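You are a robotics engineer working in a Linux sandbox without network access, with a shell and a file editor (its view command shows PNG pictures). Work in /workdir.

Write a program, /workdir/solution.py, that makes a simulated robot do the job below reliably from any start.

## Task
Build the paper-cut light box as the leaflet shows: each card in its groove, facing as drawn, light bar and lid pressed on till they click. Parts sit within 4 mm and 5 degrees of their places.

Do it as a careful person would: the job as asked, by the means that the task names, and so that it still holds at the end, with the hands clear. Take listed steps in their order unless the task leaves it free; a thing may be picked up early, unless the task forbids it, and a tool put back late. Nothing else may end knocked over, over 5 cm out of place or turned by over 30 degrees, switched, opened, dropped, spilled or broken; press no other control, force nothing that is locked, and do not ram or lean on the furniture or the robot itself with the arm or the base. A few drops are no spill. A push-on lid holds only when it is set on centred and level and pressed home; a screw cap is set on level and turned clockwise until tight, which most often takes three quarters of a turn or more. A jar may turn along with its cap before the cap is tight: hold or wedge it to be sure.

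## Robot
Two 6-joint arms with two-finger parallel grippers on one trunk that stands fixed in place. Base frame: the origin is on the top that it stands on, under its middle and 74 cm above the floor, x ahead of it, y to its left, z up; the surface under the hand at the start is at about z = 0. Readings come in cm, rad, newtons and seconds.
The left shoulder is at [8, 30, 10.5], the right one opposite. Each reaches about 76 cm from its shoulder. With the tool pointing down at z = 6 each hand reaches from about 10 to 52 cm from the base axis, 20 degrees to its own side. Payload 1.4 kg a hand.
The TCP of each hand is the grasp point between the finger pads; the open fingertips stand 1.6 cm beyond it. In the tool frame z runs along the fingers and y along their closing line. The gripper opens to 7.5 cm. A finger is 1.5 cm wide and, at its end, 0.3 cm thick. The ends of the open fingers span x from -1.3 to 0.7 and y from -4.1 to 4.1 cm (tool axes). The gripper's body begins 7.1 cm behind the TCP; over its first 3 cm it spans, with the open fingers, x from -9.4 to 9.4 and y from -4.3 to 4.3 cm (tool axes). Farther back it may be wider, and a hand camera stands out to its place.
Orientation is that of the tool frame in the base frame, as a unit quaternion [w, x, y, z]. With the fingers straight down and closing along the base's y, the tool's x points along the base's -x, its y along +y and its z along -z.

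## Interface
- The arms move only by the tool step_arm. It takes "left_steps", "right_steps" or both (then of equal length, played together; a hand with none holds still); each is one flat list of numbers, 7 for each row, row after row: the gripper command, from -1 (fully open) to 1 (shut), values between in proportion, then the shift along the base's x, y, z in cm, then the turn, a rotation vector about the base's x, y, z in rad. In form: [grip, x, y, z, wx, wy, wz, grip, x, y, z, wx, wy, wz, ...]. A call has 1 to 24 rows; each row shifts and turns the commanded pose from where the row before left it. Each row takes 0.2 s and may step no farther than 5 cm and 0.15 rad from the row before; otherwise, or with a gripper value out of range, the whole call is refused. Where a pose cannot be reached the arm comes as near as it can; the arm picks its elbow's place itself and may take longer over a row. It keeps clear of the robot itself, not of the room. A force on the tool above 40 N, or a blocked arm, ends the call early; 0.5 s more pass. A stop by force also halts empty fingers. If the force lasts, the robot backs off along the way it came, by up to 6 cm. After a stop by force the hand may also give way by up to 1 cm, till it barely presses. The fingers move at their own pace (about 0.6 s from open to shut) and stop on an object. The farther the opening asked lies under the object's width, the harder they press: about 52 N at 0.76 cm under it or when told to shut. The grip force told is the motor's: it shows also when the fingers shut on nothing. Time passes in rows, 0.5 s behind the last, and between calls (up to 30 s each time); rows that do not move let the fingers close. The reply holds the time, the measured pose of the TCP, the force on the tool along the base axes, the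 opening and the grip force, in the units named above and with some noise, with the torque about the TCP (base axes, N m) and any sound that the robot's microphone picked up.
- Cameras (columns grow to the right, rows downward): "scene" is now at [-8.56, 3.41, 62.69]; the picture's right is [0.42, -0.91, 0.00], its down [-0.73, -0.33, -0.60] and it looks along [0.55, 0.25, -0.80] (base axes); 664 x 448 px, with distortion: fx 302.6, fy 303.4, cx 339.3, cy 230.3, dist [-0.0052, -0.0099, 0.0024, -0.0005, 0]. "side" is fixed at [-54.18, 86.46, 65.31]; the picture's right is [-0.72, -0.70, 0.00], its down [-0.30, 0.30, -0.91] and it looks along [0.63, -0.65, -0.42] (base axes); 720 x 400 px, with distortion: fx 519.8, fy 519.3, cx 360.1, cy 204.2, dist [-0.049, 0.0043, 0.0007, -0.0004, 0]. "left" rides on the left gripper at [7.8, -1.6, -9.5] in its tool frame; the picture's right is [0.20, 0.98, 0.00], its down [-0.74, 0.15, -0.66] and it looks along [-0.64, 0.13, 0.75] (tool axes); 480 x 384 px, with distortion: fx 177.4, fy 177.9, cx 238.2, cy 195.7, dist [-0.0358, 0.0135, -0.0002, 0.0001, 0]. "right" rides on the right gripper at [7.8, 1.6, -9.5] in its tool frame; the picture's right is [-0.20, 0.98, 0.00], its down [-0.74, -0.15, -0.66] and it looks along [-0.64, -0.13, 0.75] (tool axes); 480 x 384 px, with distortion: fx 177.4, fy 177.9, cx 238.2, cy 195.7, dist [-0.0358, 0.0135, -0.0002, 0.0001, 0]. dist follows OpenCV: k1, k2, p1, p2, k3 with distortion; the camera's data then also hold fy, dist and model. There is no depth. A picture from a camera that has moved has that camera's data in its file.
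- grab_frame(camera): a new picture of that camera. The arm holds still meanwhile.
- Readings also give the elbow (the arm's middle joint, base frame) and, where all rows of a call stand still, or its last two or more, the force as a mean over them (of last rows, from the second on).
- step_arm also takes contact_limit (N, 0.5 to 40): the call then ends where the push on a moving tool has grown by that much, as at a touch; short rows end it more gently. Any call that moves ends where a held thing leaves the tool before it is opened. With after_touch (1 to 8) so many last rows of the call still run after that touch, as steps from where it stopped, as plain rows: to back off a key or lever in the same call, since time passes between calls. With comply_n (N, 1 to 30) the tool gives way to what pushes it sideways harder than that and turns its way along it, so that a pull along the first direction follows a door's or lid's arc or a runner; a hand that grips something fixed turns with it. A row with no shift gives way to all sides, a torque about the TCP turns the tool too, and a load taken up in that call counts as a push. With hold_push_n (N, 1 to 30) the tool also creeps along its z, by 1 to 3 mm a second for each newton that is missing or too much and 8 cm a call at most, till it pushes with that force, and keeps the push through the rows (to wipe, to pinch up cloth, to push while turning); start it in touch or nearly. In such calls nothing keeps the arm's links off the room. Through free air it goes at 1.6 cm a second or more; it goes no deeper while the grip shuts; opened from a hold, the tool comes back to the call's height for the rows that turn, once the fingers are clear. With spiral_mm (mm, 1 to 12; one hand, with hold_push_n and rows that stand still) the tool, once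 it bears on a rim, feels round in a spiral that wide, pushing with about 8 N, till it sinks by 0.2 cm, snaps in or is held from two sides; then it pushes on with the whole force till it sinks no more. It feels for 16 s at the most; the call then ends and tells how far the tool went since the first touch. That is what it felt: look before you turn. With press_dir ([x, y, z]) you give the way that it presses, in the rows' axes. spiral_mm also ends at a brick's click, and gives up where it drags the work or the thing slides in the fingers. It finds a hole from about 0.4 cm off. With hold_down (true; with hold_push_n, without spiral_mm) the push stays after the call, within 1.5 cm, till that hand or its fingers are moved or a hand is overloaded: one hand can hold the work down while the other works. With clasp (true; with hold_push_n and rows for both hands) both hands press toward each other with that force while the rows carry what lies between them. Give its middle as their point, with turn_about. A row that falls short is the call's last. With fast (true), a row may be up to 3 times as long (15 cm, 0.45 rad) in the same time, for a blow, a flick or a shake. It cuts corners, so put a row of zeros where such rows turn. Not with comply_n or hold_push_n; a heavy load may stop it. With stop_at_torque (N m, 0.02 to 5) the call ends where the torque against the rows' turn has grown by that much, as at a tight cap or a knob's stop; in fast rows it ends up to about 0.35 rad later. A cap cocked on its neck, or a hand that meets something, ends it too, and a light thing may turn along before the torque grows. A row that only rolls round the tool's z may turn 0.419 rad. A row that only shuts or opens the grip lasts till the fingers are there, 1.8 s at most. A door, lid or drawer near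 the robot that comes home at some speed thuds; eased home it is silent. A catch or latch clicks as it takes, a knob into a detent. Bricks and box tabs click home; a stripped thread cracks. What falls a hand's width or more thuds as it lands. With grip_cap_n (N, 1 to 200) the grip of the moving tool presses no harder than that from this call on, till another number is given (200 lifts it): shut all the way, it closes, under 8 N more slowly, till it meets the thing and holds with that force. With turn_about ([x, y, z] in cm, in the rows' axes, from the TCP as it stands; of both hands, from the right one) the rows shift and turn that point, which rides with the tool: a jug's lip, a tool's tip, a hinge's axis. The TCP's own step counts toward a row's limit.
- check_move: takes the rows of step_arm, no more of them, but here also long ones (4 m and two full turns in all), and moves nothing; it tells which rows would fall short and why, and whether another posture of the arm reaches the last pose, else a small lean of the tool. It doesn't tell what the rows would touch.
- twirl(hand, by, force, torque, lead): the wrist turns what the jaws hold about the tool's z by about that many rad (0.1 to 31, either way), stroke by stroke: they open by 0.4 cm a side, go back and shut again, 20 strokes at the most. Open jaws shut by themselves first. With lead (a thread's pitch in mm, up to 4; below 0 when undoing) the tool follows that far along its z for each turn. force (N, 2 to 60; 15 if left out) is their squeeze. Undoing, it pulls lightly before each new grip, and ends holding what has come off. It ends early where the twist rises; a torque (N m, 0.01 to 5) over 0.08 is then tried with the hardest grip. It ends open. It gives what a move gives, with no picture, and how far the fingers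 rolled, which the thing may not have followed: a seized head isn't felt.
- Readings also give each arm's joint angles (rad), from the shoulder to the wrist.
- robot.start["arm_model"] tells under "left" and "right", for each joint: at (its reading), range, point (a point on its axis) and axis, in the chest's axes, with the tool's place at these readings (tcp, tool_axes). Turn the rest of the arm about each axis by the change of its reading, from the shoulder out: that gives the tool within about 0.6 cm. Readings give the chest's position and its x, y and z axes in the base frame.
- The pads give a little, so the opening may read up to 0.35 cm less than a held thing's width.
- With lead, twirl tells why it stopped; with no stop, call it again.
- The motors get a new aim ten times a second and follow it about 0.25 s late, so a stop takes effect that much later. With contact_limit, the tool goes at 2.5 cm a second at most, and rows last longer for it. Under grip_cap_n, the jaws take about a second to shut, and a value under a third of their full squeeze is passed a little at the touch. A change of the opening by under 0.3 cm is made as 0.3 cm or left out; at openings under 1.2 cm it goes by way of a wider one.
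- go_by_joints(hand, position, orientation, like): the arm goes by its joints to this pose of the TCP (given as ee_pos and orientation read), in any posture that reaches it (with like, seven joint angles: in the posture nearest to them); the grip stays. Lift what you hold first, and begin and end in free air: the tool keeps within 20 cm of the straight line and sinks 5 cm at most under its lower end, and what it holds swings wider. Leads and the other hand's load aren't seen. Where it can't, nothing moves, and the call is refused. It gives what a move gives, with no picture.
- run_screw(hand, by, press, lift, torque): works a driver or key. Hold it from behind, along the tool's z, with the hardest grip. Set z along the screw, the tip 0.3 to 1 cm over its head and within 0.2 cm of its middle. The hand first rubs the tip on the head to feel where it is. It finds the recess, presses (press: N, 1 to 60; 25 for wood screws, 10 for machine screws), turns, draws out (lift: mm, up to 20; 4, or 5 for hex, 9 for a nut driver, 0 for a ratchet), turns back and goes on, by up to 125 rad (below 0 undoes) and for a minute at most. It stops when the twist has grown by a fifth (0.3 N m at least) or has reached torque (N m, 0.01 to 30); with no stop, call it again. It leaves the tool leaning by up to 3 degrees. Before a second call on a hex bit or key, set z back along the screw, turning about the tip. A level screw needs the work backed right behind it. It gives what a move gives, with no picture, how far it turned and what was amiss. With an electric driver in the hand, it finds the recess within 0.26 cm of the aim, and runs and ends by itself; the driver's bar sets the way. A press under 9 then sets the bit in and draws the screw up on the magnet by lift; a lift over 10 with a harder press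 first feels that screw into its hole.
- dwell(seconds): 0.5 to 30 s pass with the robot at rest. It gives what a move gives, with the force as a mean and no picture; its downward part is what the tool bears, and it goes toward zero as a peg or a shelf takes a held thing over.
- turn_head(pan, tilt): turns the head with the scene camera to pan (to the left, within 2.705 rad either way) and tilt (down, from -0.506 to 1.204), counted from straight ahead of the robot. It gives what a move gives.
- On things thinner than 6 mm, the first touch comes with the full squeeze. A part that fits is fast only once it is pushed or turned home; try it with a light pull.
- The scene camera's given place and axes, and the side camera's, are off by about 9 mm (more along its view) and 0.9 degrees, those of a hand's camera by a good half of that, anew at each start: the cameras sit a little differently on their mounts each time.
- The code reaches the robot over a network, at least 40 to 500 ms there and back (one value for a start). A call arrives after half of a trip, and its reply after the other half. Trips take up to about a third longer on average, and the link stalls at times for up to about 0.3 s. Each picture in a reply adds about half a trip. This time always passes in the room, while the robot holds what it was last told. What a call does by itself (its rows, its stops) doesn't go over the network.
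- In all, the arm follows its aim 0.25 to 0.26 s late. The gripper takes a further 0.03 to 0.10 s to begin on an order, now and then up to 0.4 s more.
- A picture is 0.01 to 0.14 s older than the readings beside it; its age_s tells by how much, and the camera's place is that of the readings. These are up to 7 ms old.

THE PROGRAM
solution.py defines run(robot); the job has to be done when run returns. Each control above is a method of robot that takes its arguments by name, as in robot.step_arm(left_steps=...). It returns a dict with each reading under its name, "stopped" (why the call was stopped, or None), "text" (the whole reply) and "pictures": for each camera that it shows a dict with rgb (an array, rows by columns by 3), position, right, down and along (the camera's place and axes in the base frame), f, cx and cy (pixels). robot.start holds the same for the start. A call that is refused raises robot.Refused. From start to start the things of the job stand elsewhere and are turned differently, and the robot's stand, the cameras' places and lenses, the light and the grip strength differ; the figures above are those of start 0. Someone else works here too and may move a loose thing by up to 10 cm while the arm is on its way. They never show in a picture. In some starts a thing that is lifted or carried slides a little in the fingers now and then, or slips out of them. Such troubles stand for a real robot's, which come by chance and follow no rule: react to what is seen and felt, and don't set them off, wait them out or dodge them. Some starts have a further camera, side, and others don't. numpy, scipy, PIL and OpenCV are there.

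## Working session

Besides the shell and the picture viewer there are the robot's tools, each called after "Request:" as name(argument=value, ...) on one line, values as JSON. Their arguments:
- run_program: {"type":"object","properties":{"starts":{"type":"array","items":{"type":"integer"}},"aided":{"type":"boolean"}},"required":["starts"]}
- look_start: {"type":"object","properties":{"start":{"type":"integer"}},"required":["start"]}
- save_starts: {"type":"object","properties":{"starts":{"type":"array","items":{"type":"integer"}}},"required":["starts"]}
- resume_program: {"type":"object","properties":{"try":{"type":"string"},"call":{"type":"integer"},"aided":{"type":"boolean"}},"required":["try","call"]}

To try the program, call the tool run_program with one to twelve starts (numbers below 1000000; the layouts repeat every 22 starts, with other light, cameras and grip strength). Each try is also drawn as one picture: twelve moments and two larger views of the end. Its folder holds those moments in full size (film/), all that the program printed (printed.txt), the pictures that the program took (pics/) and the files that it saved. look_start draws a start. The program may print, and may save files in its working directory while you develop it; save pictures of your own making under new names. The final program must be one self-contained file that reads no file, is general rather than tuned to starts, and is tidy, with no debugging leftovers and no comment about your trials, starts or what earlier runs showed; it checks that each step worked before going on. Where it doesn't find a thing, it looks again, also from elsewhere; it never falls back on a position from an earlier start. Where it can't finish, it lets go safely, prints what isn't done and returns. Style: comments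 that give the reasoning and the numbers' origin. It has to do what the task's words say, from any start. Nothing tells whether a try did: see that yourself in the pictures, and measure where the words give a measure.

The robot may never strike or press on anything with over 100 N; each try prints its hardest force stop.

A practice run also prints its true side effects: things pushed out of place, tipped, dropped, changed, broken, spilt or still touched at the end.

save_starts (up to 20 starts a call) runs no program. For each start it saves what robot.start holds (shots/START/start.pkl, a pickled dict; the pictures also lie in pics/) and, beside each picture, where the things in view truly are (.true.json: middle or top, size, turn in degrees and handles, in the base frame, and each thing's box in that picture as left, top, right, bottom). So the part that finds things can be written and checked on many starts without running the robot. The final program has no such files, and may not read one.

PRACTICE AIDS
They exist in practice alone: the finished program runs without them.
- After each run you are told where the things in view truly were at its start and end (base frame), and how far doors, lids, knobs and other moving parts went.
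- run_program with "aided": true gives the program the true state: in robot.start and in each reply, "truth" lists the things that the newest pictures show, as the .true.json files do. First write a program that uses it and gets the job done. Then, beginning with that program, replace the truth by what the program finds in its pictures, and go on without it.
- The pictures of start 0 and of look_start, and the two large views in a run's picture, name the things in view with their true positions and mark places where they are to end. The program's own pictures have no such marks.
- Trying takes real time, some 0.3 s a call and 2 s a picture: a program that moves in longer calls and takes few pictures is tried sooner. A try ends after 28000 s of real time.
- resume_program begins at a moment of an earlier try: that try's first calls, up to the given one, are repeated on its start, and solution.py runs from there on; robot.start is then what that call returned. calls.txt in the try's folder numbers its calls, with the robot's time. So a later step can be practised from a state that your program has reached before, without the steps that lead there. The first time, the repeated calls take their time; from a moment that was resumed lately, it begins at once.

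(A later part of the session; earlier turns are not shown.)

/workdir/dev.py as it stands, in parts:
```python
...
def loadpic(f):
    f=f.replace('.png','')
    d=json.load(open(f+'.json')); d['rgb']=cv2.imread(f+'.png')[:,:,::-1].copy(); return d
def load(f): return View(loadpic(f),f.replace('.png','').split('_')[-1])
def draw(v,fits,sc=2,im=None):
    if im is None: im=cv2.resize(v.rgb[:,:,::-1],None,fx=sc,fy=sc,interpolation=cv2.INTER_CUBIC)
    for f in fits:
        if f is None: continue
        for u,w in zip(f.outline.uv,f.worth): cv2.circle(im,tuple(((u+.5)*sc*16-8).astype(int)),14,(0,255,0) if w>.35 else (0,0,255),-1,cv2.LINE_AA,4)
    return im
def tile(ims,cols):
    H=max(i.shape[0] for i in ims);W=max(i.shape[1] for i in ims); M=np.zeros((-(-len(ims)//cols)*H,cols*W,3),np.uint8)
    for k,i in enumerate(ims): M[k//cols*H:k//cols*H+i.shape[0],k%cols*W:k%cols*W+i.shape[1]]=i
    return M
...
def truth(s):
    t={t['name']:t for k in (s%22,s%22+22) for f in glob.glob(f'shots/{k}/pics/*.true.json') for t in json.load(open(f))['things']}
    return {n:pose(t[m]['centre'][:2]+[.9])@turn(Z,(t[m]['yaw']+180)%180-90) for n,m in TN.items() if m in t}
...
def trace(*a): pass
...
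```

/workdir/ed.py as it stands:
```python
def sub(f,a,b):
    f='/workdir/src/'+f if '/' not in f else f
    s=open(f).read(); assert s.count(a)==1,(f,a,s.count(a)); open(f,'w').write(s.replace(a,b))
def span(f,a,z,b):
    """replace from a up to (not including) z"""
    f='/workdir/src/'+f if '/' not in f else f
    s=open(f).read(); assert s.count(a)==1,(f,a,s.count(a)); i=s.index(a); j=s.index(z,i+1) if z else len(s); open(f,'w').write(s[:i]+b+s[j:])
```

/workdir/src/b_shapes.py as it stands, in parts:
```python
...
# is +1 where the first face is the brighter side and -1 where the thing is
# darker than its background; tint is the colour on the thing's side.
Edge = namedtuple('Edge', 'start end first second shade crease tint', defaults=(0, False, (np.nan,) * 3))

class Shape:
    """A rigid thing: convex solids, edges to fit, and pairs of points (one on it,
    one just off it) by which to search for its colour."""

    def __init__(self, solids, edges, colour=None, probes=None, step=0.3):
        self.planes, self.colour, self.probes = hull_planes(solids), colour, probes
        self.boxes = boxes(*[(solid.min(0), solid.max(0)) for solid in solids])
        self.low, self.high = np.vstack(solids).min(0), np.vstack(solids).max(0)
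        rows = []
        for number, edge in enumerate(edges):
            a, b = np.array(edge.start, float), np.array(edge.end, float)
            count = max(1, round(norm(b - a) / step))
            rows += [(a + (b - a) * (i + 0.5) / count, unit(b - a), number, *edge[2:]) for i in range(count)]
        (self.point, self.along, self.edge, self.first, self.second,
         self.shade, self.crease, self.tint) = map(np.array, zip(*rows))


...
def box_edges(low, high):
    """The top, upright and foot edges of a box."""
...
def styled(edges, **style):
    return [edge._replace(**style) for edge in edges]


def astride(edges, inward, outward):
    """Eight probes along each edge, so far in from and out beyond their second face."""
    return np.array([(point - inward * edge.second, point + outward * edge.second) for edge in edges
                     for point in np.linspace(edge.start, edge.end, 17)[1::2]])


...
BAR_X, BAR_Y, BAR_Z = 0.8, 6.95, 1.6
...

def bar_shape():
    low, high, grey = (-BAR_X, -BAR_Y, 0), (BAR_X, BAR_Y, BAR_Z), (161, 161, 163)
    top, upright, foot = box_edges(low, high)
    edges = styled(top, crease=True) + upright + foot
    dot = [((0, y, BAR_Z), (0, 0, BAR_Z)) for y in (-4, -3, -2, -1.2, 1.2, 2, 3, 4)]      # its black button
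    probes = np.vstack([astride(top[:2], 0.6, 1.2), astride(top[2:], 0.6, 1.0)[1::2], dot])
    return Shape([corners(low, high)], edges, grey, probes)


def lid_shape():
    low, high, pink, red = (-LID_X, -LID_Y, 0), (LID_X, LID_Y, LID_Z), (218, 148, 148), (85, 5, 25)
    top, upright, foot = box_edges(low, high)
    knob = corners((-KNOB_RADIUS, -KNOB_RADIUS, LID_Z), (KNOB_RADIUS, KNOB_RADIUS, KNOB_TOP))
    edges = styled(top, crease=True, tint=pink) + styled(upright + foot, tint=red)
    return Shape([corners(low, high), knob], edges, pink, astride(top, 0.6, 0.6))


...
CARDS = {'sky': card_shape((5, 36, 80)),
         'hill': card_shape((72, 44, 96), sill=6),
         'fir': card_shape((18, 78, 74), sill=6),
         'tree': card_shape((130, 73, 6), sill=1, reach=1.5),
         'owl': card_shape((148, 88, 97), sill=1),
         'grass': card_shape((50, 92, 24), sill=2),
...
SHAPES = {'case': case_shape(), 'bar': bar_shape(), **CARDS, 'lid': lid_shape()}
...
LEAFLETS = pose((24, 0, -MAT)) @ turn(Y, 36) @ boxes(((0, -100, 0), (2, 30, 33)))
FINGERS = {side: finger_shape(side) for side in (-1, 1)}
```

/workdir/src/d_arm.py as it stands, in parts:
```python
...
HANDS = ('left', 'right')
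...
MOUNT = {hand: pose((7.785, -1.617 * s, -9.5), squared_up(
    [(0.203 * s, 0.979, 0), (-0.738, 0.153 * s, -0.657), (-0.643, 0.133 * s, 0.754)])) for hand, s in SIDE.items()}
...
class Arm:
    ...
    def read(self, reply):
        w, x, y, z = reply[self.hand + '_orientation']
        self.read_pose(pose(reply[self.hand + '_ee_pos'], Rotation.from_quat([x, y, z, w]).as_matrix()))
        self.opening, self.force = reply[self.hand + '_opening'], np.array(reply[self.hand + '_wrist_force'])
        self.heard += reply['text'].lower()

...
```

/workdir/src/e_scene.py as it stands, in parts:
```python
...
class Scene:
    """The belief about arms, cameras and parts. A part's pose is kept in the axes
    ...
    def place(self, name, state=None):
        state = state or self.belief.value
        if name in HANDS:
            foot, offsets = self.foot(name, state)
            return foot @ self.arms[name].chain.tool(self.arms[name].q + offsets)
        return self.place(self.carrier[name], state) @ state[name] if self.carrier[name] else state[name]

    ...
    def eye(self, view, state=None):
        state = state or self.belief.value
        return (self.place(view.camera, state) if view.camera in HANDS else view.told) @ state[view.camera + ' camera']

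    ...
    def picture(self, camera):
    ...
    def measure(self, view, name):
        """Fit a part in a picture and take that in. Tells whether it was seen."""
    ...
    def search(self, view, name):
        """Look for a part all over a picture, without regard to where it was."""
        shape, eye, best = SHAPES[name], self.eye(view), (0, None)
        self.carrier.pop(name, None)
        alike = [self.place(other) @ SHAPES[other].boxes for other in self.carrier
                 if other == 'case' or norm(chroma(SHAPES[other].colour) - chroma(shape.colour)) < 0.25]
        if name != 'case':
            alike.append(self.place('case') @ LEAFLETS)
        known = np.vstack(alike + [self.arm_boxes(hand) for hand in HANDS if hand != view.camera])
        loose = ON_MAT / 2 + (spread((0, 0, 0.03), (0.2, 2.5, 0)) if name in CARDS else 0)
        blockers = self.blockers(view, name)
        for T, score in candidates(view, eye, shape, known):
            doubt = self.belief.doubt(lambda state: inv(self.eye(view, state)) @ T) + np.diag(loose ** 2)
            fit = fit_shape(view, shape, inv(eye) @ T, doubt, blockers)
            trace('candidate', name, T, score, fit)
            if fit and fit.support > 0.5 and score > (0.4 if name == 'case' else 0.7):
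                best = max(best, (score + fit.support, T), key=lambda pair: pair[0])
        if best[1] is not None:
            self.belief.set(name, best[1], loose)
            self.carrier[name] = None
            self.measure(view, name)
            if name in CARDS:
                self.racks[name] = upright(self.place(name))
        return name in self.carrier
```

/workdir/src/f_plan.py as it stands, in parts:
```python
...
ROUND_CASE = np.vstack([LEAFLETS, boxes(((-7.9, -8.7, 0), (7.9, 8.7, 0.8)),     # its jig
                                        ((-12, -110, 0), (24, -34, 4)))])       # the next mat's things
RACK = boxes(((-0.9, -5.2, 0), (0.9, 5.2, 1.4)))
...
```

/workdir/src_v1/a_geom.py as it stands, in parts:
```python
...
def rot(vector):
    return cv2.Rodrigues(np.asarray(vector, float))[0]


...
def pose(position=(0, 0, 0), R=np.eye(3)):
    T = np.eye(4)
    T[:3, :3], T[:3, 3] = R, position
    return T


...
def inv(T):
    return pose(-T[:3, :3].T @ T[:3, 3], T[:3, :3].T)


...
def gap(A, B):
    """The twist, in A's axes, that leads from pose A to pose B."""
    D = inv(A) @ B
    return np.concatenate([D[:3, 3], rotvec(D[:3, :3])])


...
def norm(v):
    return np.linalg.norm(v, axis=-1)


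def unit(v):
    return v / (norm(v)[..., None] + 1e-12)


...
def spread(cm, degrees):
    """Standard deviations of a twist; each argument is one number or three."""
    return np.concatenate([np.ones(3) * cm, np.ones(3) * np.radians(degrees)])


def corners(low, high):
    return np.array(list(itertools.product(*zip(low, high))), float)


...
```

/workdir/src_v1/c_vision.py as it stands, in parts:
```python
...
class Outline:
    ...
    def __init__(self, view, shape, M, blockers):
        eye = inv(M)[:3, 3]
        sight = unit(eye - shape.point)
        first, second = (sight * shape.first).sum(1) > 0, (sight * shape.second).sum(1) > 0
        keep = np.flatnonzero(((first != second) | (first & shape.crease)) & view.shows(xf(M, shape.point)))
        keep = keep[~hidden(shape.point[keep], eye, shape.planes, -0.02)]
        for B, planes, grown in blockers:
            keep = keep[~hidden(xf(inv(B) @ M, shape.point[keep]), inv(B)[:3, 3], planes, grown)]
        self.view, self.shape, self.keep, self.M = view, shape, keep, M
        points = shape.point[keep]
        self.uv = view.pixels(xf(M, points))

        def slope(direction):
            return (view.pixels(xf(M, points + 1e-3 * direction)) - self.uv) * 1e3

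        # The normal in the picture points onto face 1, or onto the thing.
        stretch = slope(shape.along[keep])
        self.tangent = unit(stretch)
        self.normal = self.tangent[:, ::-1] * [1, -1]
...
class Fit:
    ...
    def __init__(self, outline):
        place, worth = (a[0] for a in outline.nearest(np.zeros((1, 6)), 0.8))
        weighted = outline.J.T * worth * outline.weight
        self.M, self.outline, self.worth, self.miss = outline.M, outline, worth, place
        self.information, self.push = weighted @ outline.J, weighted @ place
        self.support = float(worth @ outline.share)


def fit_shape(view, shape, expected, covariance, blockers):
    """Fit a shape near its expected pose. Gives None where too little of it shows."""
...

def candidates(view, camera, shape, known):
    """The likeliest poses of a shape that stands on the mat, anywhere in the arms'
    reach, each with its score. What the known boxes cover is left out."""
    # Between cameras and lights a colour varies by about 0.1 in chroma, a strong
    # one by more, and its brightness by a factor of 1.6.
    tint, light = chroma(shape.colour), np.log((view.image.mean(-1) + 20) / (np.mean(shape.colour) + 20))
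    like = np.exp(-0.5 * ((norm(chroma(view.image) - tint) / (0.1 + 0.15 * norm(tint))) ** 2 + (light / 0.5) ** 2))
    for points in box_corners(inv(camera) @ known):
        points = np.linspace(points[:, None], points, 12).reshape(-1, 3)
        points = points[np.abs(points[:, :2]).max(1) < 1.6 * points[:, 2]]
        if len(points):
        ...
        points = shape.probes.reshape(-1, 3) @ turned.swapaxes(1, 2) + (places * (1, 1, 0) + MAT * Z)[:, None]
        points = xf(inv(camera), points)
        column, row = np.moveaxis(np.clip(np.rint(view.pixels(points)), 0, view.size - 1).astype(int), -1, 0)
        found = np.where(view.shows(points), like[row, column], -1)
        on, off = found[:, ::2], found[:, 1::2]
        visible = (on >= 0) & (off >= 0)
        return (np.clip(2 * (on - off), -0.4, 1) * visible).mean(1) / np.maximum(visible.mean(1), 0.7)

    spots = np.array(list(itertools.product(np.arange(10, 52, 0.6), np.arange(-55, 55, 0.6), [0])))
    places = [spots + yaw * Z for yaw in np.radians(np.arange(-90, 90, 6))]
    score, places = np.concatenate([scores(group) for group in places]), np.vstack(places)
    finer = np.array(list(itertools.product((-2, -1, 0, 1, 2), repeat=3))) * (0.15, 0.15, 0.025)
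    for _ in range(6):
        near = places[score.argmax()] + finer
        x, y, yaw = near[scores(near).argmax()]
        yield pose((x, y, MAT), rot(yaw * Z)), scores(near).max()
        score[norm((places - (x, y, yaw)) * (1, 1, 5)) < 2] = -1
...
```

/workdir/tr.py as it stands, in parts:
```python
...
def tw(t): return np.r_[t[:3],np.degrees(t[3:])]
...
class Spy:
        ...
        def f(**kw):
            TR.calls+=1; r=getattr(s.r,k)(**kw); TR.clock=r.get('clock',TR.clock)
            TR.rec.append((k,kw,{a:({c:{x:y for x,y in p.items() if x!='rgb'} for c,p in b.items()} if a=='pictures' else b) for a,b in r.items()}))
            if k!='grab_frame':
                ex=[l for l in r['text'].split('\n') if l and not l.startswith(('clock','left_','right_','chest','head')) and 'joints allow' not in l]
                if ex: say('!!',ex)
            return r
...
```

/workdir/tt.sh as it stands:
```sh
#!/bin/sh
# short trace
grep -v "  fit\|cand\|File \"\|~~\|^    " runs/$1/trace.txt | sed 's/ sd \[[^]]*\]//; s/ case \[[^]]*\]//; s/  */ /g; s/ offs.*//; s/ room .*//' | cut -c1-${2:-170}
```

View /workdir/v/a.png

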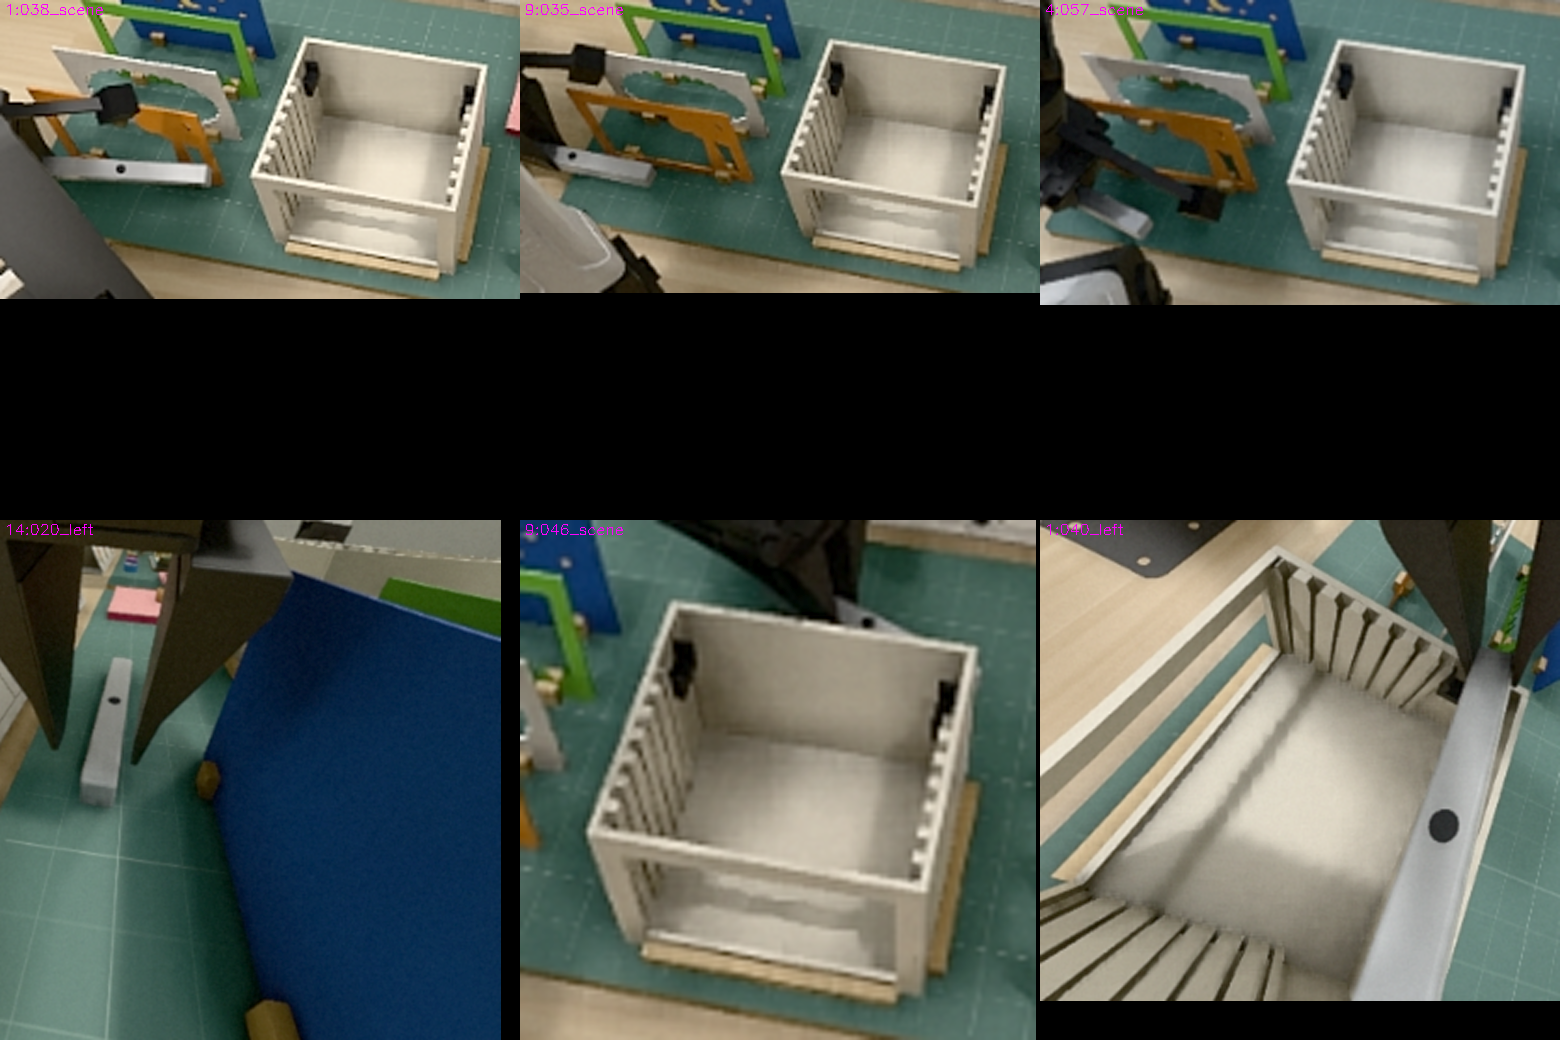

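```bash
cd /workdir && python3 - <<'E'
from ed import *
sub('b_shapes.py',"""tint is the colour on the thing's side.
Edge = namedtuple('Edge', 'start end first second shade crease tint', defaults=(0, False, (np.nan,) * 3))""","""tint is the colour on the thing's side.
Edge = namedtuple('Edge', 'start end first second shade crease tint radius', defaults=(0, False, (np.nan,) * 3, 0.0))""")
sub('b_shapes.py',"self.shade, self.crease, self.tint) =","self.shade, self.crease, self.tint, self.radius) =")
span('b_shapes.py',"def bar_shape","def lid_shape",'''def bar_shape(radius=0.15, button=0.38, up=0.02):
    """Its long edges are too round to show as creases; the black button in its middle shows well."""
    low, high, grey = (-BAR_X, -BAR_Y, 0), (BAR_X, BAR_Y, BAR_Z), (161, 161, 163)
    top, upright, foot = box_edges(low, high)
    edges = styled(top[:2] + styled(top[2:], crease=True) + upright + foot, radius=radius)
    ring = [button * rot(angle * Z) @ X for angle in np.linspace(0, 2 * np.pi, 21)]
    edges += [Edge(a + (BAR_Z + up) * Z, b + (BAR_Z + up) * Z, Z, -unit(a + b), 1, True) for a, b in zip(ring, ring[1:])]
    dot = [((0, y, BAR_Z), (0, 0, BAR_Z)) for y in (-4, -3, -2, -1.2, 1.2, 2, 3, 4)]
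    probes = np.vstack([astride(top[:2], 0.6, 1.2), astride(top[2:], 0.6, 1.0)[1::2], dot])
    return Shape([corners(low, high)], edges, grey, probes)


''')
sub('c_vision.py',"""        points = shape.point[keep]
""","""        # A rounded edge shows where the sight grazes it, or as a crease in its middle.
        outward, grazed = shape.first[keep] + shape.second[keep], np.cross(sight[keep], shape.along[keep])
        shown = np.where((first != second)[keep, None], grazed * (grazed * outward).sum(1)[:, None], outward)
        points = shape.point[keep] + shape.radius[keep, None] * (unit(shown) - outward)
""")
E
cat > t29.py <<'E'
exec(open('dev.py').read())
def samples(run,name,cams=('left','right')):
    for d in sorted(glob.glob(f'runs/{run}_*')):
        ims,rec,start=pickle.load(open(d+'/trace.pkl','rb')); op={'left':7.5,'right':7.5}; k=0
        files=sorted([f for f in glob.glob(d+'/pics/*.png') if '/000_' not in f],key=lambda f:int(f.split('/')[-1].split('_')[0]))
        for i,(c,kw,r) in enumerate(rec):
            if c!='grab_frame': op={h:r[h+'_opening'] for h in HANDS}; continue
            k+=1; cam=kw['camera']; F={x[0]:x for x in ims.get('%03d_%s'%(i+1,cam),[])}
            if name in F and cam in cams:
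                bl=[(x[3],SHAPES[n].planes,.08) for n,x in F.items() if n!=name]
                if cam in HANDS: bl+=[(inv(MOUNT[cam])@pose(s*op[cam]/2*Y),g.planes,.3) for s,g in FINGERS.items()]
                yield d[14:]+':%d'%(i+1),load(files[k-1]),F[name][3],bl,float(F[name][2].mean()),op.get(cam)
if __name__=='__main__':
    S=[s for s in samples('015','bar') if s[4]>.4]; print(len(S))
    cov=np.diag(spread(.15,1)**2)
    def ev(sh,S):
        F=[fit_shape(v,sh,M,cov,bl) for _,v,M,bl,_,_ in S]; return np.array([f.support if f else 0 for f in F]),F
    for kw in (dict(radius=0.),dict(radius=.1),dict(radius=.15),dict(radius=.2),dict(radius=.3),dict(button=.33),dict(button=.36),dict(button=.4),dict(button=.43),dict(up=.06)):
        s,F=ev(bar_shape(**kw),S[::3]); print(kw,s.mean().round(3),np.percentile(s,[5,25,50]))
    s,F=ev(bar_shape(),S); print([(S[i][0],round(S[i][4],2),round(float(s[i]),2)) for i in np.argsort(s)[:14]])
E
python3 t29.py
```

```text
170
{'radius': 0.0} 0.635 [0.49 0.58 0.64]
{'radius': 0.1} 0.668 [0.54 0.6  0.66]
{'radius': 0.15} 0.681 [0.54 0.62 0.67]
{'radius': 0.2} 0.683 [0.54 0.62 0.68]
{'radius': 0.3} 0.668 [0.52 0.6  0.67]
{'button': 0.33} 0.634 [0.51 0.57 0.63]
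{'button': 0.36} 0.664 [0.53 0.6  0.66]
{'button': 0.4} 0.687 [0.55 0.63 0.68]
{'button': 0.43} 0.672 [0.54 0.61 0.67]
{'up': 0.06} 0.684 [0.54 0.62 0.68]
[('14:20', 0.41, 0.28), ('13:27', 0.54, 0.44), ('12:38', 0.42, 0.46), ('4:60', 0.54, 0.48), ('4:63', 0.51, 0.48), ('14:46', 0.54, 0.51), ('14:56', 0.54, 0.51), ('4:50', 0.52, 0.52), ('4:26', 0.46, 0.52), ('14:40', 0.52, 0.52), ('4:42', 0.5, 0.53), ('7:62', 0.55, 0.53), ('12:28', 0.55, 0.53), ('4:46', 0.5, 0.53)]
```

```bash
cd /workdir && python3 - <<'E'
from ed import *
sub('b_shapes.py',"def bar_shape(radius=0.15, button=0.38, up=0.02):","def bar_shape():")
sub('b_shapes.py',"radius=radius)","radius=0.18)")
sub('b_shapes.py',"[button * rot(angle * Z) @ X for","[rot(angle * Z) @ (0.4, 0, BAR_Z + 0.04) for")
sub('b_shapes.py',"Edge(a + (BAR_Z + up) * Z, b + (BAR_Z + up) * Z, Z, -unit(a + b), 1, True)","Edge(a, b, Z, unit(np.cross(Z, b - a)), 1, True)")
E
cat > t30.py <<'E'
exec(open('t29.py').read().split("if __name__")[0])
o=[]
for k,v,M,bl,_,_ in samples('015','bar'):
    if k in sys.argv[1:]:
        f=fit_shape(v,SHAPES['bar'],M,np.diag(spread(.2,1.5)**2),bl); lo=np.maximum(f.outline.uv.min(0)-12,0).astype(int)*4; hi=(f.outline.uv.max(0)+12).astype(int)*4
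        im=draw(v,[f],4)[lo[1]:hi[1],lo[0]:hi[0]][::-1,::-1].copy()[:600,:300]; cv2.putText(im,k+' %.2f'%f.support,(4,14),0,.5,(255,0,255)); o.append(im); print(k,tw(gap(M,f.M)))
cv2.imwrite('v/a.png',tile(o,6))
E
python3 t30.py 13:27 12:38 4:60 14:46 4:26 4:70
```

```text
12:38 [-0.08  0.07  0.25 -0.93  0.01 -0.88]
13:27 [ 0.07 -0.12 -0.32 -0.27 -0.29 -0.11]
14:46 [ 0.    0.05  0.06 -1.15  0.47 -0.28]
4:26 [ 0.04  0.37  0.41  1.19 -0.14  0.41]
4:60 [-0.01  0.09  0.09 -1.26  0.89 -0.07]
4:70 [ 0.    0.1   0.02 -1.42  0.17 -0.04]
```

View /workdir/v/a.png

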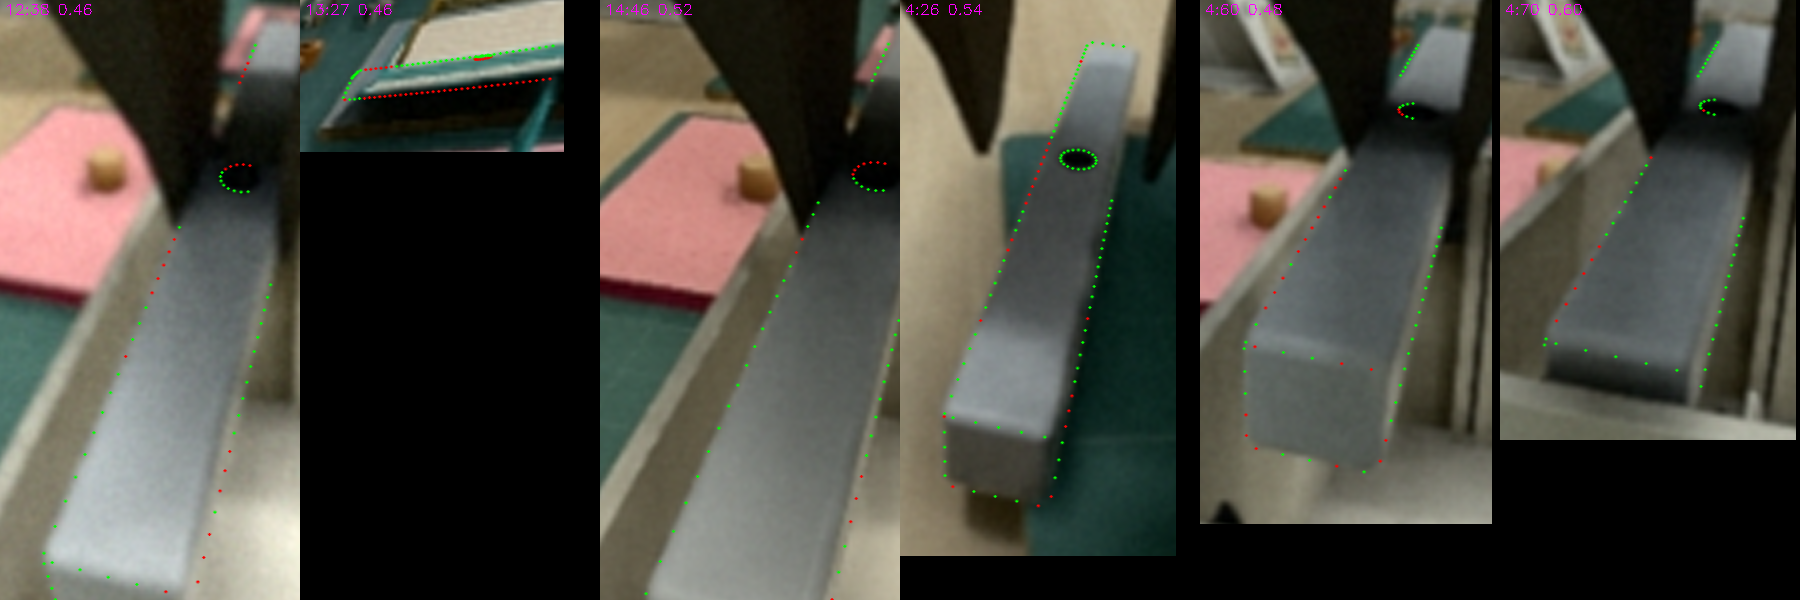

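```bash
cd /workdir && for s in 3 4 13 14 6 7; do echo "-- $s"; grep "cand bar\|TROUBLE\|== grip" runs/015_start$s/trace.txt | cut -c1-60 | sed '/grip sky/,$d' | head -11; done; python3 show.py 015 3 600 3:6rf 13:6rf 14:6rf 4:17rf 14:17rf 14:22rf
```

```text
-- 3
[6 10s]   cand bar [46.  40.4] 0.66 0.61
[6 10s]   cand bar [ 37.   -49.15] 0.58 0.33
[17 63s]   cand bar [46.15 40.25] 0.71 0.67
[17 63s]   cand bar [ 37.   -49.75] 0.56 0.36
[17 63s]   cand bar [19.15 37.4 ] 0.55 0.32
[17 63s]   cand bar [40.3 43.1] 0.56 0.32
[17 63s] == grip bar left yaw -90 tilt 14 y 0.0 lean 0 worth
[20 73s] TROUBLE the bar is not where it was
[22 78s]   cand bar [46.15 40.4 ] 0.71 0.65
[22 78s]   cand bar [ 37.15 -49.6 ] 0.59 0.36
[22 78s]   cand bar [ 31.  -52.9] 0.58 0.37
-- 4
[6 9s]   cand bar [ 37.6 -49.9] 0.63 0.37
[6 9s]   cand bar [44.95 41.  ] 0.64 0.49
[6 9s]   cand bar [35.2  -8.05] 0.56 0.35
[17 60s]   cand bar [ 37.6  -49.75] 0.66 0.37
[17 60s]   cand bar [45.1  40.85] 0.65 0.59
[19 66s]   cand bar [ 30.85 -49.45] 0.65 0.48
[19 66s]   cand bar [ 31.3  -49.75] 0.62 0.47
[19 66s]   cand bar [ 37.6  -48.25] 0.58 0.37
[19 66s]   cand bar [ 28.15 -23.2 ] 0.59 0.76
[19 66s]   cand bar [ 31.45 -54.1 ] 0.61 0.59
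[19 66s]   cand bar [ 29.5 -50.2] 0.69 0.44
-- 13
[6 9s]   cand bar [ 36.4 -50.8] 0.63 0.36
[6 9s]   cand bar [44.95 40.4 ] 0.69 0.56
[6 9s]   cand bar [40.15 17.15] 0.61 0.44
[17 61s]   cand bar [ 36.4 -51.4] 0.61 0.36
[17 61s]   cand bar [44.95 40.55] 0.69 0.64
[17 61s]   cand bar [39.4 16.4] 0.61 0.69
[17 61s]   cand bar [38.8  42.95] 0.56 0.27
[19 67s]   cand bar [ 29.8  -49.45] 0.81 0.53
[19 67s]   cand bar [ 29.65 -49.3 ] 0.80 0.53
[19 67s]   cand bar [ 30.25 -54.25] 0.63 0.55
[19 67s]   cand bar [ 27.1  -34.15] 0.61 0.65
-- 14
[6 10s]   cand bar [43.45 30.5 ] 0.76 0.52
[6 10s]   cand bar [40.3  23.15] 0.59 0.33
[6 10s]   cand bar [43.75 22.7 ] 0.58 0.31
[6 10s]   cand bar [43.9 32.3] 0.62 0.41
[6 10s]   cand bar [44.05 40.1 ] 0.60 0.46
[17 64s] == grip bar left yaw -90 tilt 14 y 0.0 lean 0 worth
[20 71s] TROUBLE the bar is not where it was
[22 77s]   cand bar [42.1 23.9] 0.85 0.71
[22 77s]   cand bar [41.2  21.65] 0.69 0.62
[22 77s]   cand bar [43.6  29.45] 0.70 0.35
[22 77s]   cand bar [40.3 16.4] 0.67 0.34
-- 6
[6 9s]   cand bar [ 36.4  -49.15] 0.60 0.41
[6 9s]   cand bar [ 30.4 -52.3] 0.56 0.43
[17 61s]   cand bar [ 36.4 -49.3] 0.64 0.41
[17 61s]   cand bar [45.4 40.1] 0.59 0.72
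[19 67s]   cand bar [40.75 41.3 ] 1.00 0.65
[19 67s]   cand bar [41.5 49.1] 0.64 0.38
[19 67s]   cand bar [ 22.6 -52. ] 0.59 0.48
[19 67s]   cand bar [40.75 47.3 ] 0.56 0.19
[19 67s]   cand bar [ 34.75 -18.4 ] 0.57 0.00
[19 67s]   cand bar [ 18.1  -54.25] 0.56 0.43
[19 67s] == grip bar left yaw -90 tilt 3 y -1.0 lean 0 worth
-- 7
[6 9s]   cand bar [39.7  18.05] 0.82 0.72
[6 9s]   cand bar [ 34.15 -53.65] 0.64 0.34
[6 9s]   cand bar [38.5 10.4] 0.56 0.36
[17 61s] == grip bar left yaw -100 tilt 6 y 0.0 lean 0 worth
[38 93s] == grip bar left yaw -90 tilt 14 y 0.0 lean 0 worth
```

View /workdir/v/a.png

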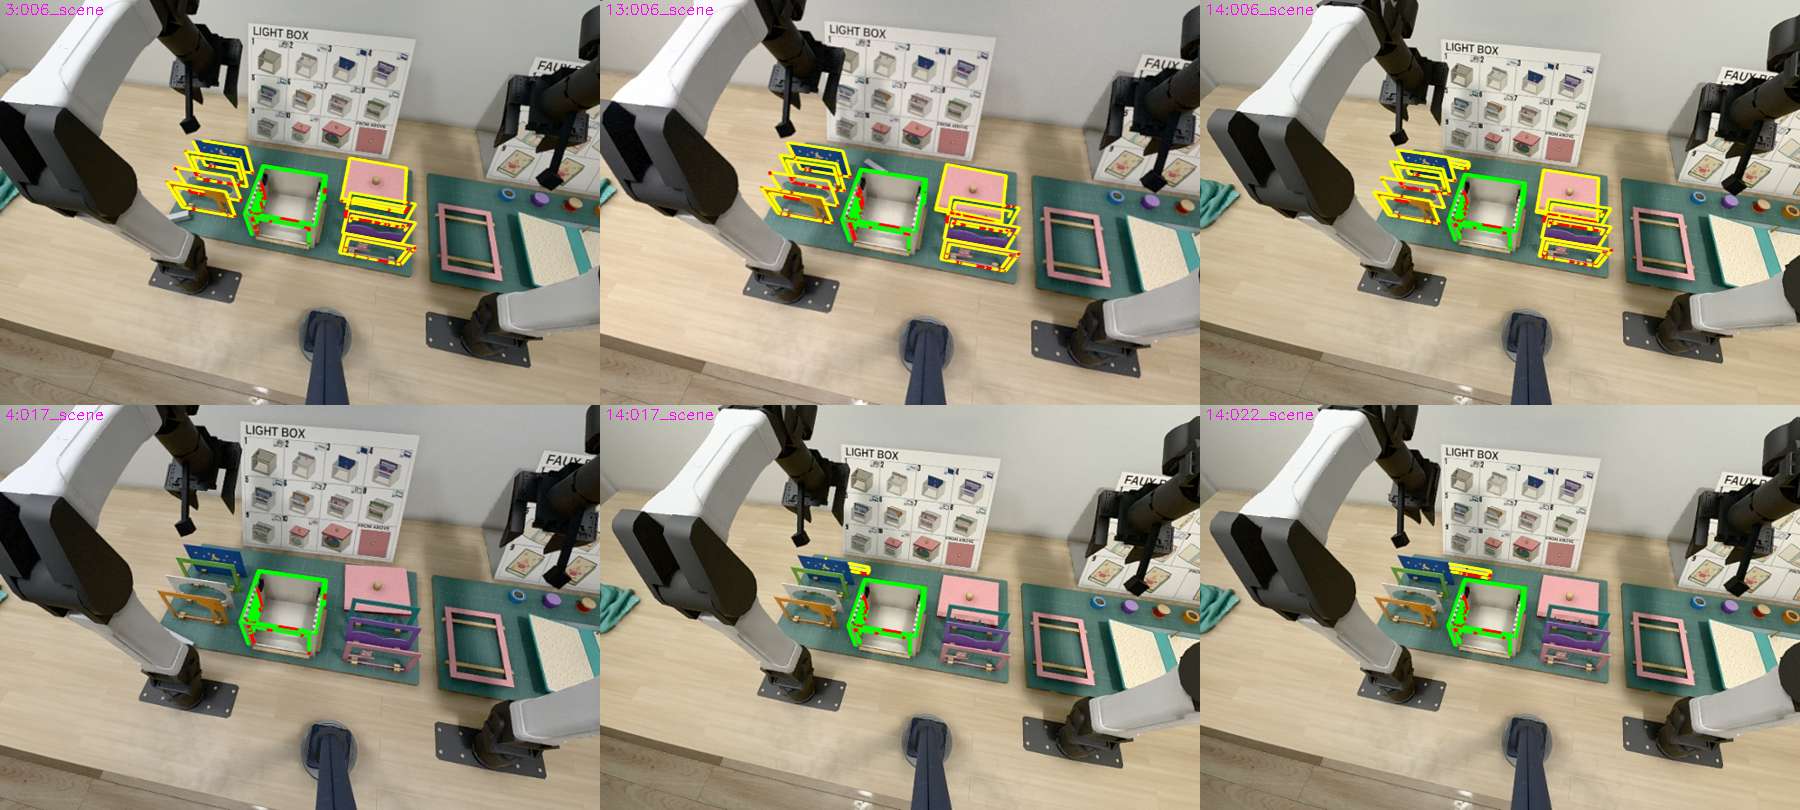

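```bash
cd /workdir && python3 - <<'E'
from ed import *
sub('b_shapes.py','''by which to search for its colour."""

    def __init__(self, solids, edges, colour=None, probes=None, step=0.3):''','''by which to search for its colour. The edges of its mark
    have to be seen before a search believes in it."""

    def __init__(self, solids, edges, colour=None, probes=None, mark=(), step=0.3):''')
sub('b_shapes.py',"enumerate(edges):","enumerate([*edges, *mark]):")
sub('b_shapes.py',"self.radius) = map(np.array, zip(*rows))\n","self.radius) = map(np.array, zip(*rows))\n        self.marked = self.edge >= len(edges)\n")
sub('b_shapes.py',"    edges += [Edge(a, b, Z, unit","    button = [Edge(a, b, Z, unit")
sub('b_shapes.py',"edges, grey, probes)","edges, grey, probes, button)")
sub('c_vision.py',"        self.support = float(worth @ outline.share)\n","""        self.support = float(worth @ outline.share)
        marked = outline.shape.marked
        self.mark = worth[marked[outline.keep]].sum() / marked.sum() if marked.any() else 1.0
""")
sub('c_vision.py','''def candidates(view, camera, shape, known):
    """The likeliest poses of a shape that stands on the mat, anywhere in the arms'
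    reach, each with its score. What the known boxes cover is left out."""''','''def candidates(view, camera, shape, known, right_end):
    """The likeliest poses of a shape that stands on the mat, anywhere in the arms' reach
    left of y = right_end, each with its score. What the known boxes cover is left out."""''')
sub('c_vision.py',"np.arange(-55, 55, 0.6)","np.arange(right_end, 58, 0.6)")
sub('e_scene.py',"""        for T, score in candidates(view, eye, shape, known):""","""        right_end = -55 if name == 'case' else self.place('case')[1, 3] + NEXT_MAT
        for T, score in candidates(view, eye, shape, known, right_end):""")
sub('b_shapes.py',"FINGERS = {","NEXT_MAT = -34                                     # y from the case, where another kit begins\nFINGERS = {")
sub('f_plan.py',"((-12, -110, 0), (24, -34, 4)))])       # the next mat's things","((-12, -110, 0), (24, NEXT_MAT, 4)))])  # the other kit")
E
cat >> dev.py <<'E'
class Replay:
    def __init__(s,d):
        s.ims,s.rec,s.start=pickle.load(open(f'runs/{d}/trace.pkl','rb'))
        s.files=sorted([f for f in glob.glob(f'runs/{d}/pics/*.png') if '/000_' not in f],key=lambda f:int(f.split('/')[-1].split('_')[0]))
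    def grab_frame(s,camera): return {'pictures':{camera:loadpic(s.files[s.k])}}
    def views(s,S):
        s.k=-1
        for i,(c,kw,r) in enumerate(s.rec):
            if c=='grab_frame': s.k+=1; yield i+1,S.picture(kw['camera'])
            else:
                for a in S.arms.values(): a.read(r); a.aim=a.q; a.read(r)
E
cat > t31.py <<'E'
exec(open('dev.py').read())
from multiprocessing import Pool
def job(a):
    global trace
    s,ranges=a; R=Replay('015_start%d'%s); S=Scene(R); out=[]; T0=truth(s).get('bar')
    for i,v in R.views(S):
        trace=lambda *a:None
        if i>ranges[-1][1]: break
        if i==6:
            for n in ('case','lid',*CARDS): S.search(v,n)
        else: S.measure(v,'case')
        for k,(lo,hi) in enumerate(ranges):
          if lo<=i<=hi:
            def trace(kk,*a):
                if kk=='candidate' and a[3]:
                    T=S.eye(v)@a[3].M; out.append((s,i,v.camera,k==0 and norm((T-T0)[:2,3])<1.2,a[2],a[3].support,a[3].mark,T[:2,3]))
            S.search(v,'bar'); S.carrier.pop('bar',None)
    return out
J=[(0,[(6,17)]),(1,[(6,17),(42,66)]),(3,[(6,36)]),(4,[(6,38),(72,95)]),(6,[(6,19)]),(7,[(6,17)]),(8,[(6,17)]),(9,[(6,17),(60,84)]),(11,[(6,17)]),(12,[(6,17),(40,63)]),(13,[(6,40)]),(14,[(6,17)])]
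O=sum(Pool(6).map(job,J),[]); pickle.dump(O,open('cand.pkl','wb'))
f=lambda o:'%d:%d%s %.2f %.2f %.2f'%(o[0],o[1],o[2][0],*o[4:7])
best={}
for o in O:
    if o[3]: best[o[:2]]=max(best.get(o[:2],o),o,key=lambda o:o[4]+o[6])
print('TRUE',' | '.join(map(f,best.values())))
print('FALSE',' | '.join(f(o)+str(o[7].round(0)) for o in sorted([o for o in O if not o[3]],key=lambda o:-sum(o[4:7]))[:22]))
E
nproc; time OMP_NUM_THREADS=1 OPENBLAS_NUM_THREADS=1 python3 t31.py
```

```text
2
TRUE 0:6s 0.94 0.65 0.89 | 0:13r 1.00 0.84 0.93 | 0:17s 1.00 0.66 0.89 | 1:6s 1.00 0.65 0.89 | 1:17s 1.00 0.65 0.89 | 3:13r 0.63 0.48 0.80 | 3:15r 0.66 0.49 0.79 | 3:36l 0.54 0.55 0.00 | 4:13r 0.49 0.20 0.44 | 4:15r 0.69 0.50 0.78 | 4:21l 0.69 0.40 0.02 | 4:23l 0.97 0.54 0.82 | 4:26l 0.84 0.55 0.79 | 4:33l 0.63 0.44 0.02 | 4:35l 0.67 0.52 0.00 | 4:38l 1.00 0.52 0.82 | 6:19l 1.00 0.65 0.83 | 7:10l 0.45 0.31 0.00 | 8:6s 0.98 0.58 0.87 | 8:13r 0.49 0.61 0.21 | 8:17s 0.96 0.60 0.86 | 9:6s 0.76 0.76 0.90 | 9:13r 0.66 0.67 0.77 | 9:15r 0.71 0.69 0.78 | 9:17s 0.45 0.69 0.00 | 12:6s 1.00 0.53 0.90 | 12:13r 0.98 0.80 0.92 | 12:17s 1.00 0.56 0.91 | 13:6s 0.58 0.44 0.32 | 13:8l 0.98 0.71 0.91 | 13:10l 0.71 0.73 0.93 | 13:15r 0.99 0.86 0.93 | 13:17s 0.61 0.39 0.34 | 13:21s 0.60 0.42 0.33 | 13:25s 0.61 0.44 0.34 | 13:29s 0.60 0.43 0.35 | 13:33l 1.00 0.81 0.94 | 13:36l 1.00 0.82 0.92 | 13:38l 1.00 0.81 0.92 | 13:40l 0.96 0.74 0.89 | 14:6s 0.76 0.49 0.00 | 14:13r 0.58 0.64 0.48 | 14:15r 0.77 0.59 0.75 | 14:17s 0.77 0.50 0.00
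FALSE 7:15r 1.00 0.66 0.90[40. 18.] | 7:6s 0.85 0.73 0.84[40. 18.] | 7:17s 0.83 0.72 0.83[40. 18.] | 7:17s 0.55 0.72 0.83[40. 18.] | 13:15r 0.74 0.72 0.39[24. 39.] | 4:95r 0.82 0.79 0.09[23. 39.] | 7:8l 0.50 0.61 0.60[40. 18.] | 1:6s 0.60 0.41 0.65[21. 38.] | 0:15r 0.53 0.67 0.47[24. 39.] | 1:46l 0.60 0.69 0.36[ 39. -11.] | 4:95r 0.78 0.80 0.08[23. 39.] | 8:15r 0.52 0.68 0.41[30. 39.] | 4:95r 0.60 0.69 0.30[31. 39.] | 1:65r 0.52 0.70 0.38[31. 40.] | 3:15r 0.65 0.46 0.47[22. 39.] | 8:15r 0.69 0.89 0.00[42. 46.] | 0:17s 0.69 0.48 0.41[45. 42.] | 3:32s 0.44 0.49 0.64[22. 37.] | 1:10l 0.60 0.60 0.36[ 39. -12.] | 4:15r 0.57 0.63 0.36[30. 40.] | 13:36l 0.70 0.48 0.37[42. 24.] | 13:17s 0.50 0.63 0.42[45. -8.]
real	7m20.575s
user	12m57.201s
sys	1m20.409s
```

```bash
cd /workdir; ./tt.sh 015_start6 170 | sed -n '/== grip lid/,$p' | grep -v "grasp miss" | head -30; for s in 7 13 14; do ./tt.sh 015_start$s 170 | sed -n '/== grip lid/,$p' | grep -v "grasp miss\|held\|opening\|cpu" | tr '\n' ' ' | sed 's/\[[0-9]* [0-9]*s\]//g'; echo; done; grep "^\[4[589] " runs/015_start9/trace.txt | grep fit | cut -c1-100
```

```text
[370 495s] == grip lid left yaw -119 tilt 14 y 0.0 lean 0 worth 11.5
[383 512s] opening 1.86
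[387 514s] held lid ends [ 13.69 -26.91 -6.4 ] [ 14.85 -11.15 -6.66] rot [-0.98 -1.41 -4.19] F [-12.1 10.5 -5.2] 1.86
[393 524s] held lid ends [-0.66 -7.21 1.69] [-0.77 8.58 1.91] rot [0.78 0.61 0.42] F [ 4.8 -2.7 3. ] 1.86
[397 527s] held lid ends [-0.1 -7.75 0.71] [-0.14 8.05 0.73] rot [ 0.1 -0.17 0.15] F [0. 0.4 2.8] 1.86
[397 527s] line up [0.14 0.17 0.05]
[401 533s] held lid ends [-0.49 -8.27 0.91] [-0.79 7.53 0.9 ] rot [-0.01 -0.6 1.08] F [ 0.7 -0.6 0.9] 1.86
[401 533s] line up [0.79 0.5 0.28]
[405 538s] held lid ends [-0.98 -8.15 0.76] [0.14 7.61 0.76] rot [-0.01 -0.42 -4.06] F [ 0.3 -0.2 -0.5] 1.86
[405 538s] line up [1. 0.8 0.11]
[409 544s] held lid ends [-0.02 -7.91 0.6 ] [0.06 7.89 0.8 ] rot [ 0.73 -0.76 -0.3 ] F [-0.7 -0.9 -1.4] 1.86
[409 544s] line up [0.06 0.05 0.2 ]
[413 546s] held lid ends [ 0.03 -7.75 -0.25] [-0.03 8.05 -0.19] rot [ 0.21 -0.88 0.21] F [ 4.8 -4.2 6.5] 1.86
[413 546s] line up [0.03 0.18 0.72]
[413 546s] TROUBLE the lid stays [0. 0.2 0.7] cm off its way
[419 551s] held lid ends [ 0.62 -7.69 1.75] [0.17 8.1 1.42] rot [-1.21 0.95 1.64] F [-4.7 1.1 -5.2] 1.86
[423 554s] held lid ends [-0.15 -7.78 0.56] [-0.21 8.02 0.63] rot [0.26 0.11 0.22] F [ 5.8 -2.1 3.2] 1.86
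[423 554s] line up [0.21 0.15 0.16]
[427 559s] held lid ends [-0.11 -8.3 0.63] [-0.76 7.48 0.79] rot [0.57 0.31 2.37] F [-0.4 -0.4 -1.5] 1.86
[427 559s] line up [0.76 0.71 0.13]
[431 565s] held lid ends [-0.04 -7.98 0.83] [-0.05 7.82 0.82] rot [-0.04 0.05 0.06] F [ 0.4 -1. 1. ] 1.86
[431 565s] line up [0.05 0.08 0.14]
[435 567s] held lid ends [ 0.95 -6.91 -0.05] [ 0.56 8.89 -0.23] rot [-0.64 0.4 1.4 ] F [ 4.6 -4.7 8.2] 1.86
[435 567s] line up [0.95 1.17 0.8 ]
[435 567s] TROUBLE the lid stays [1. 1.2 0.8] cm off its way
[441 572s] held lid ends [-1.05 -8.69 1.66] [-0.7 7.11 1.59] rot [-0.25 -0.6 -1.27] F [ 1.4 0.7 -5.6] 1.86
[445 575s] held lid ends [ 1.13 -7.33 0.11] [0.52 8.45 0.7 ] rot [2.13 1.22 2.21] F [-1.3 -1.3 3.1] 1.86
[445 575s] line up [1.13 0.85 0.74]
[449 580s] held lid ends [-0.96 -8.1 0.82] [0.19 7.65 0.48] rot [-1.24 -1. -4.18] F [ 0.8 -0.6 0.2] 1.86
[449 580s] line up [0.98 0.77 0.35]
 == grip lid left yaw -45 tilt 14 y 0.0 lean 0 worth 11.5  line up [0.44 0.17 0.66]  line up [0.3 0.47 0.33]  line up [0.02 0.11 0.12]  line up [0.06 0.09 0.16]  press 10 [ 0.9 -1.7 3.6]  press 14 [-0.8 0.2 5.8]  press 18 [-0.3 -1.3 10.2]  !! ['heard: snap']  press 22 [-0.2 -0.8 14.4]  SEATED lid [True, True] [-0.01 -0.07 -0.06 -0.05 -0.21 0.05] 
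 == grip lid left yaw -105 tilt 14 y 0.0 lean 0 worth 11.5  line up [0.17 0.45 0.24]  line up [0.14 0.14 0.22]  line up [0.28 0.28 0.09]  line up [0.13 0.08 0.09]  line up [1.18 0.75 0.46]  line up [0.67 0.59 0.36]  line up [0.46 0.23 0.47]  TROUBLE the lid stays [0.5 0.2 0.5] cm off its way  line up [0.5 0.76 0.83]  line up [0.3 0.57 0.65]  line up [0.22 0.22 0.3 ]  line up [0.06 0.04 0.13]  line up [0.05 0.11 0.25]  press 10 [0.8 0.3 3. ]  press 14 [ 0.3 -0.2 3.4]  press 18 [ 0.4 -0.7 6. ]  press 22 [-0.7 0.9 8.3]  press 26 [-0.3 0.6 12. ]  press 30 [ 0.3 -2.5 18.9]  press 34 [-0.2 0. 18.4]  !! ['heard: snap']  press 38 [ 0. -0.8 20. ]  SEATED lid [True, True] [-0.03 -0.04 -0.03 0.3 -0.26 -0.14] 
 == grip lid left yaw -119 tilt 14 y 0.0 lean 0 worth 11.5  line up [0.1 0.02 0.06]  line up [0.09 0.04 0.59]  line up [0.02 0.06 0.16]  press 10 [ 3.5 -1.1 9.7]  press 14 [ 0.9 -0.3 11.5]  !! ['heard: snap']  press 18 [ 0.1 -0.8 14.6]  SEATED lid [True, True] [-0.02 -0.04 0.01 0.05 -0.22 0.1 ] 
[45 116s]   fit left case 0.59 61 [-0.01 -0.01  0.01 -0.06  0.05 -0.01] 
[45 116s]   fit left bar 0.62 98 [ 0.   -0.01 -0.01  0.38 -0.34 -0.01] 
[48 120s]   fit left case 0.61 63 [ 0.01 -0.    0.03 -0.06  0.02  0.02] 
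[48 120s]   fit left bar 0.66 98 [ 0.   -0.01 -0.02  0.33 -0.28 -0.01] 
[49 120s]   fit scene case 0.76 715 [-0.   -0.    0.    0.01  0.   -0.  ] 
[49 120s]   fit scene bar 0.73 36 [ 0.02 -0.32  0.47  3.82  0.09 -0.03] MOVED
```

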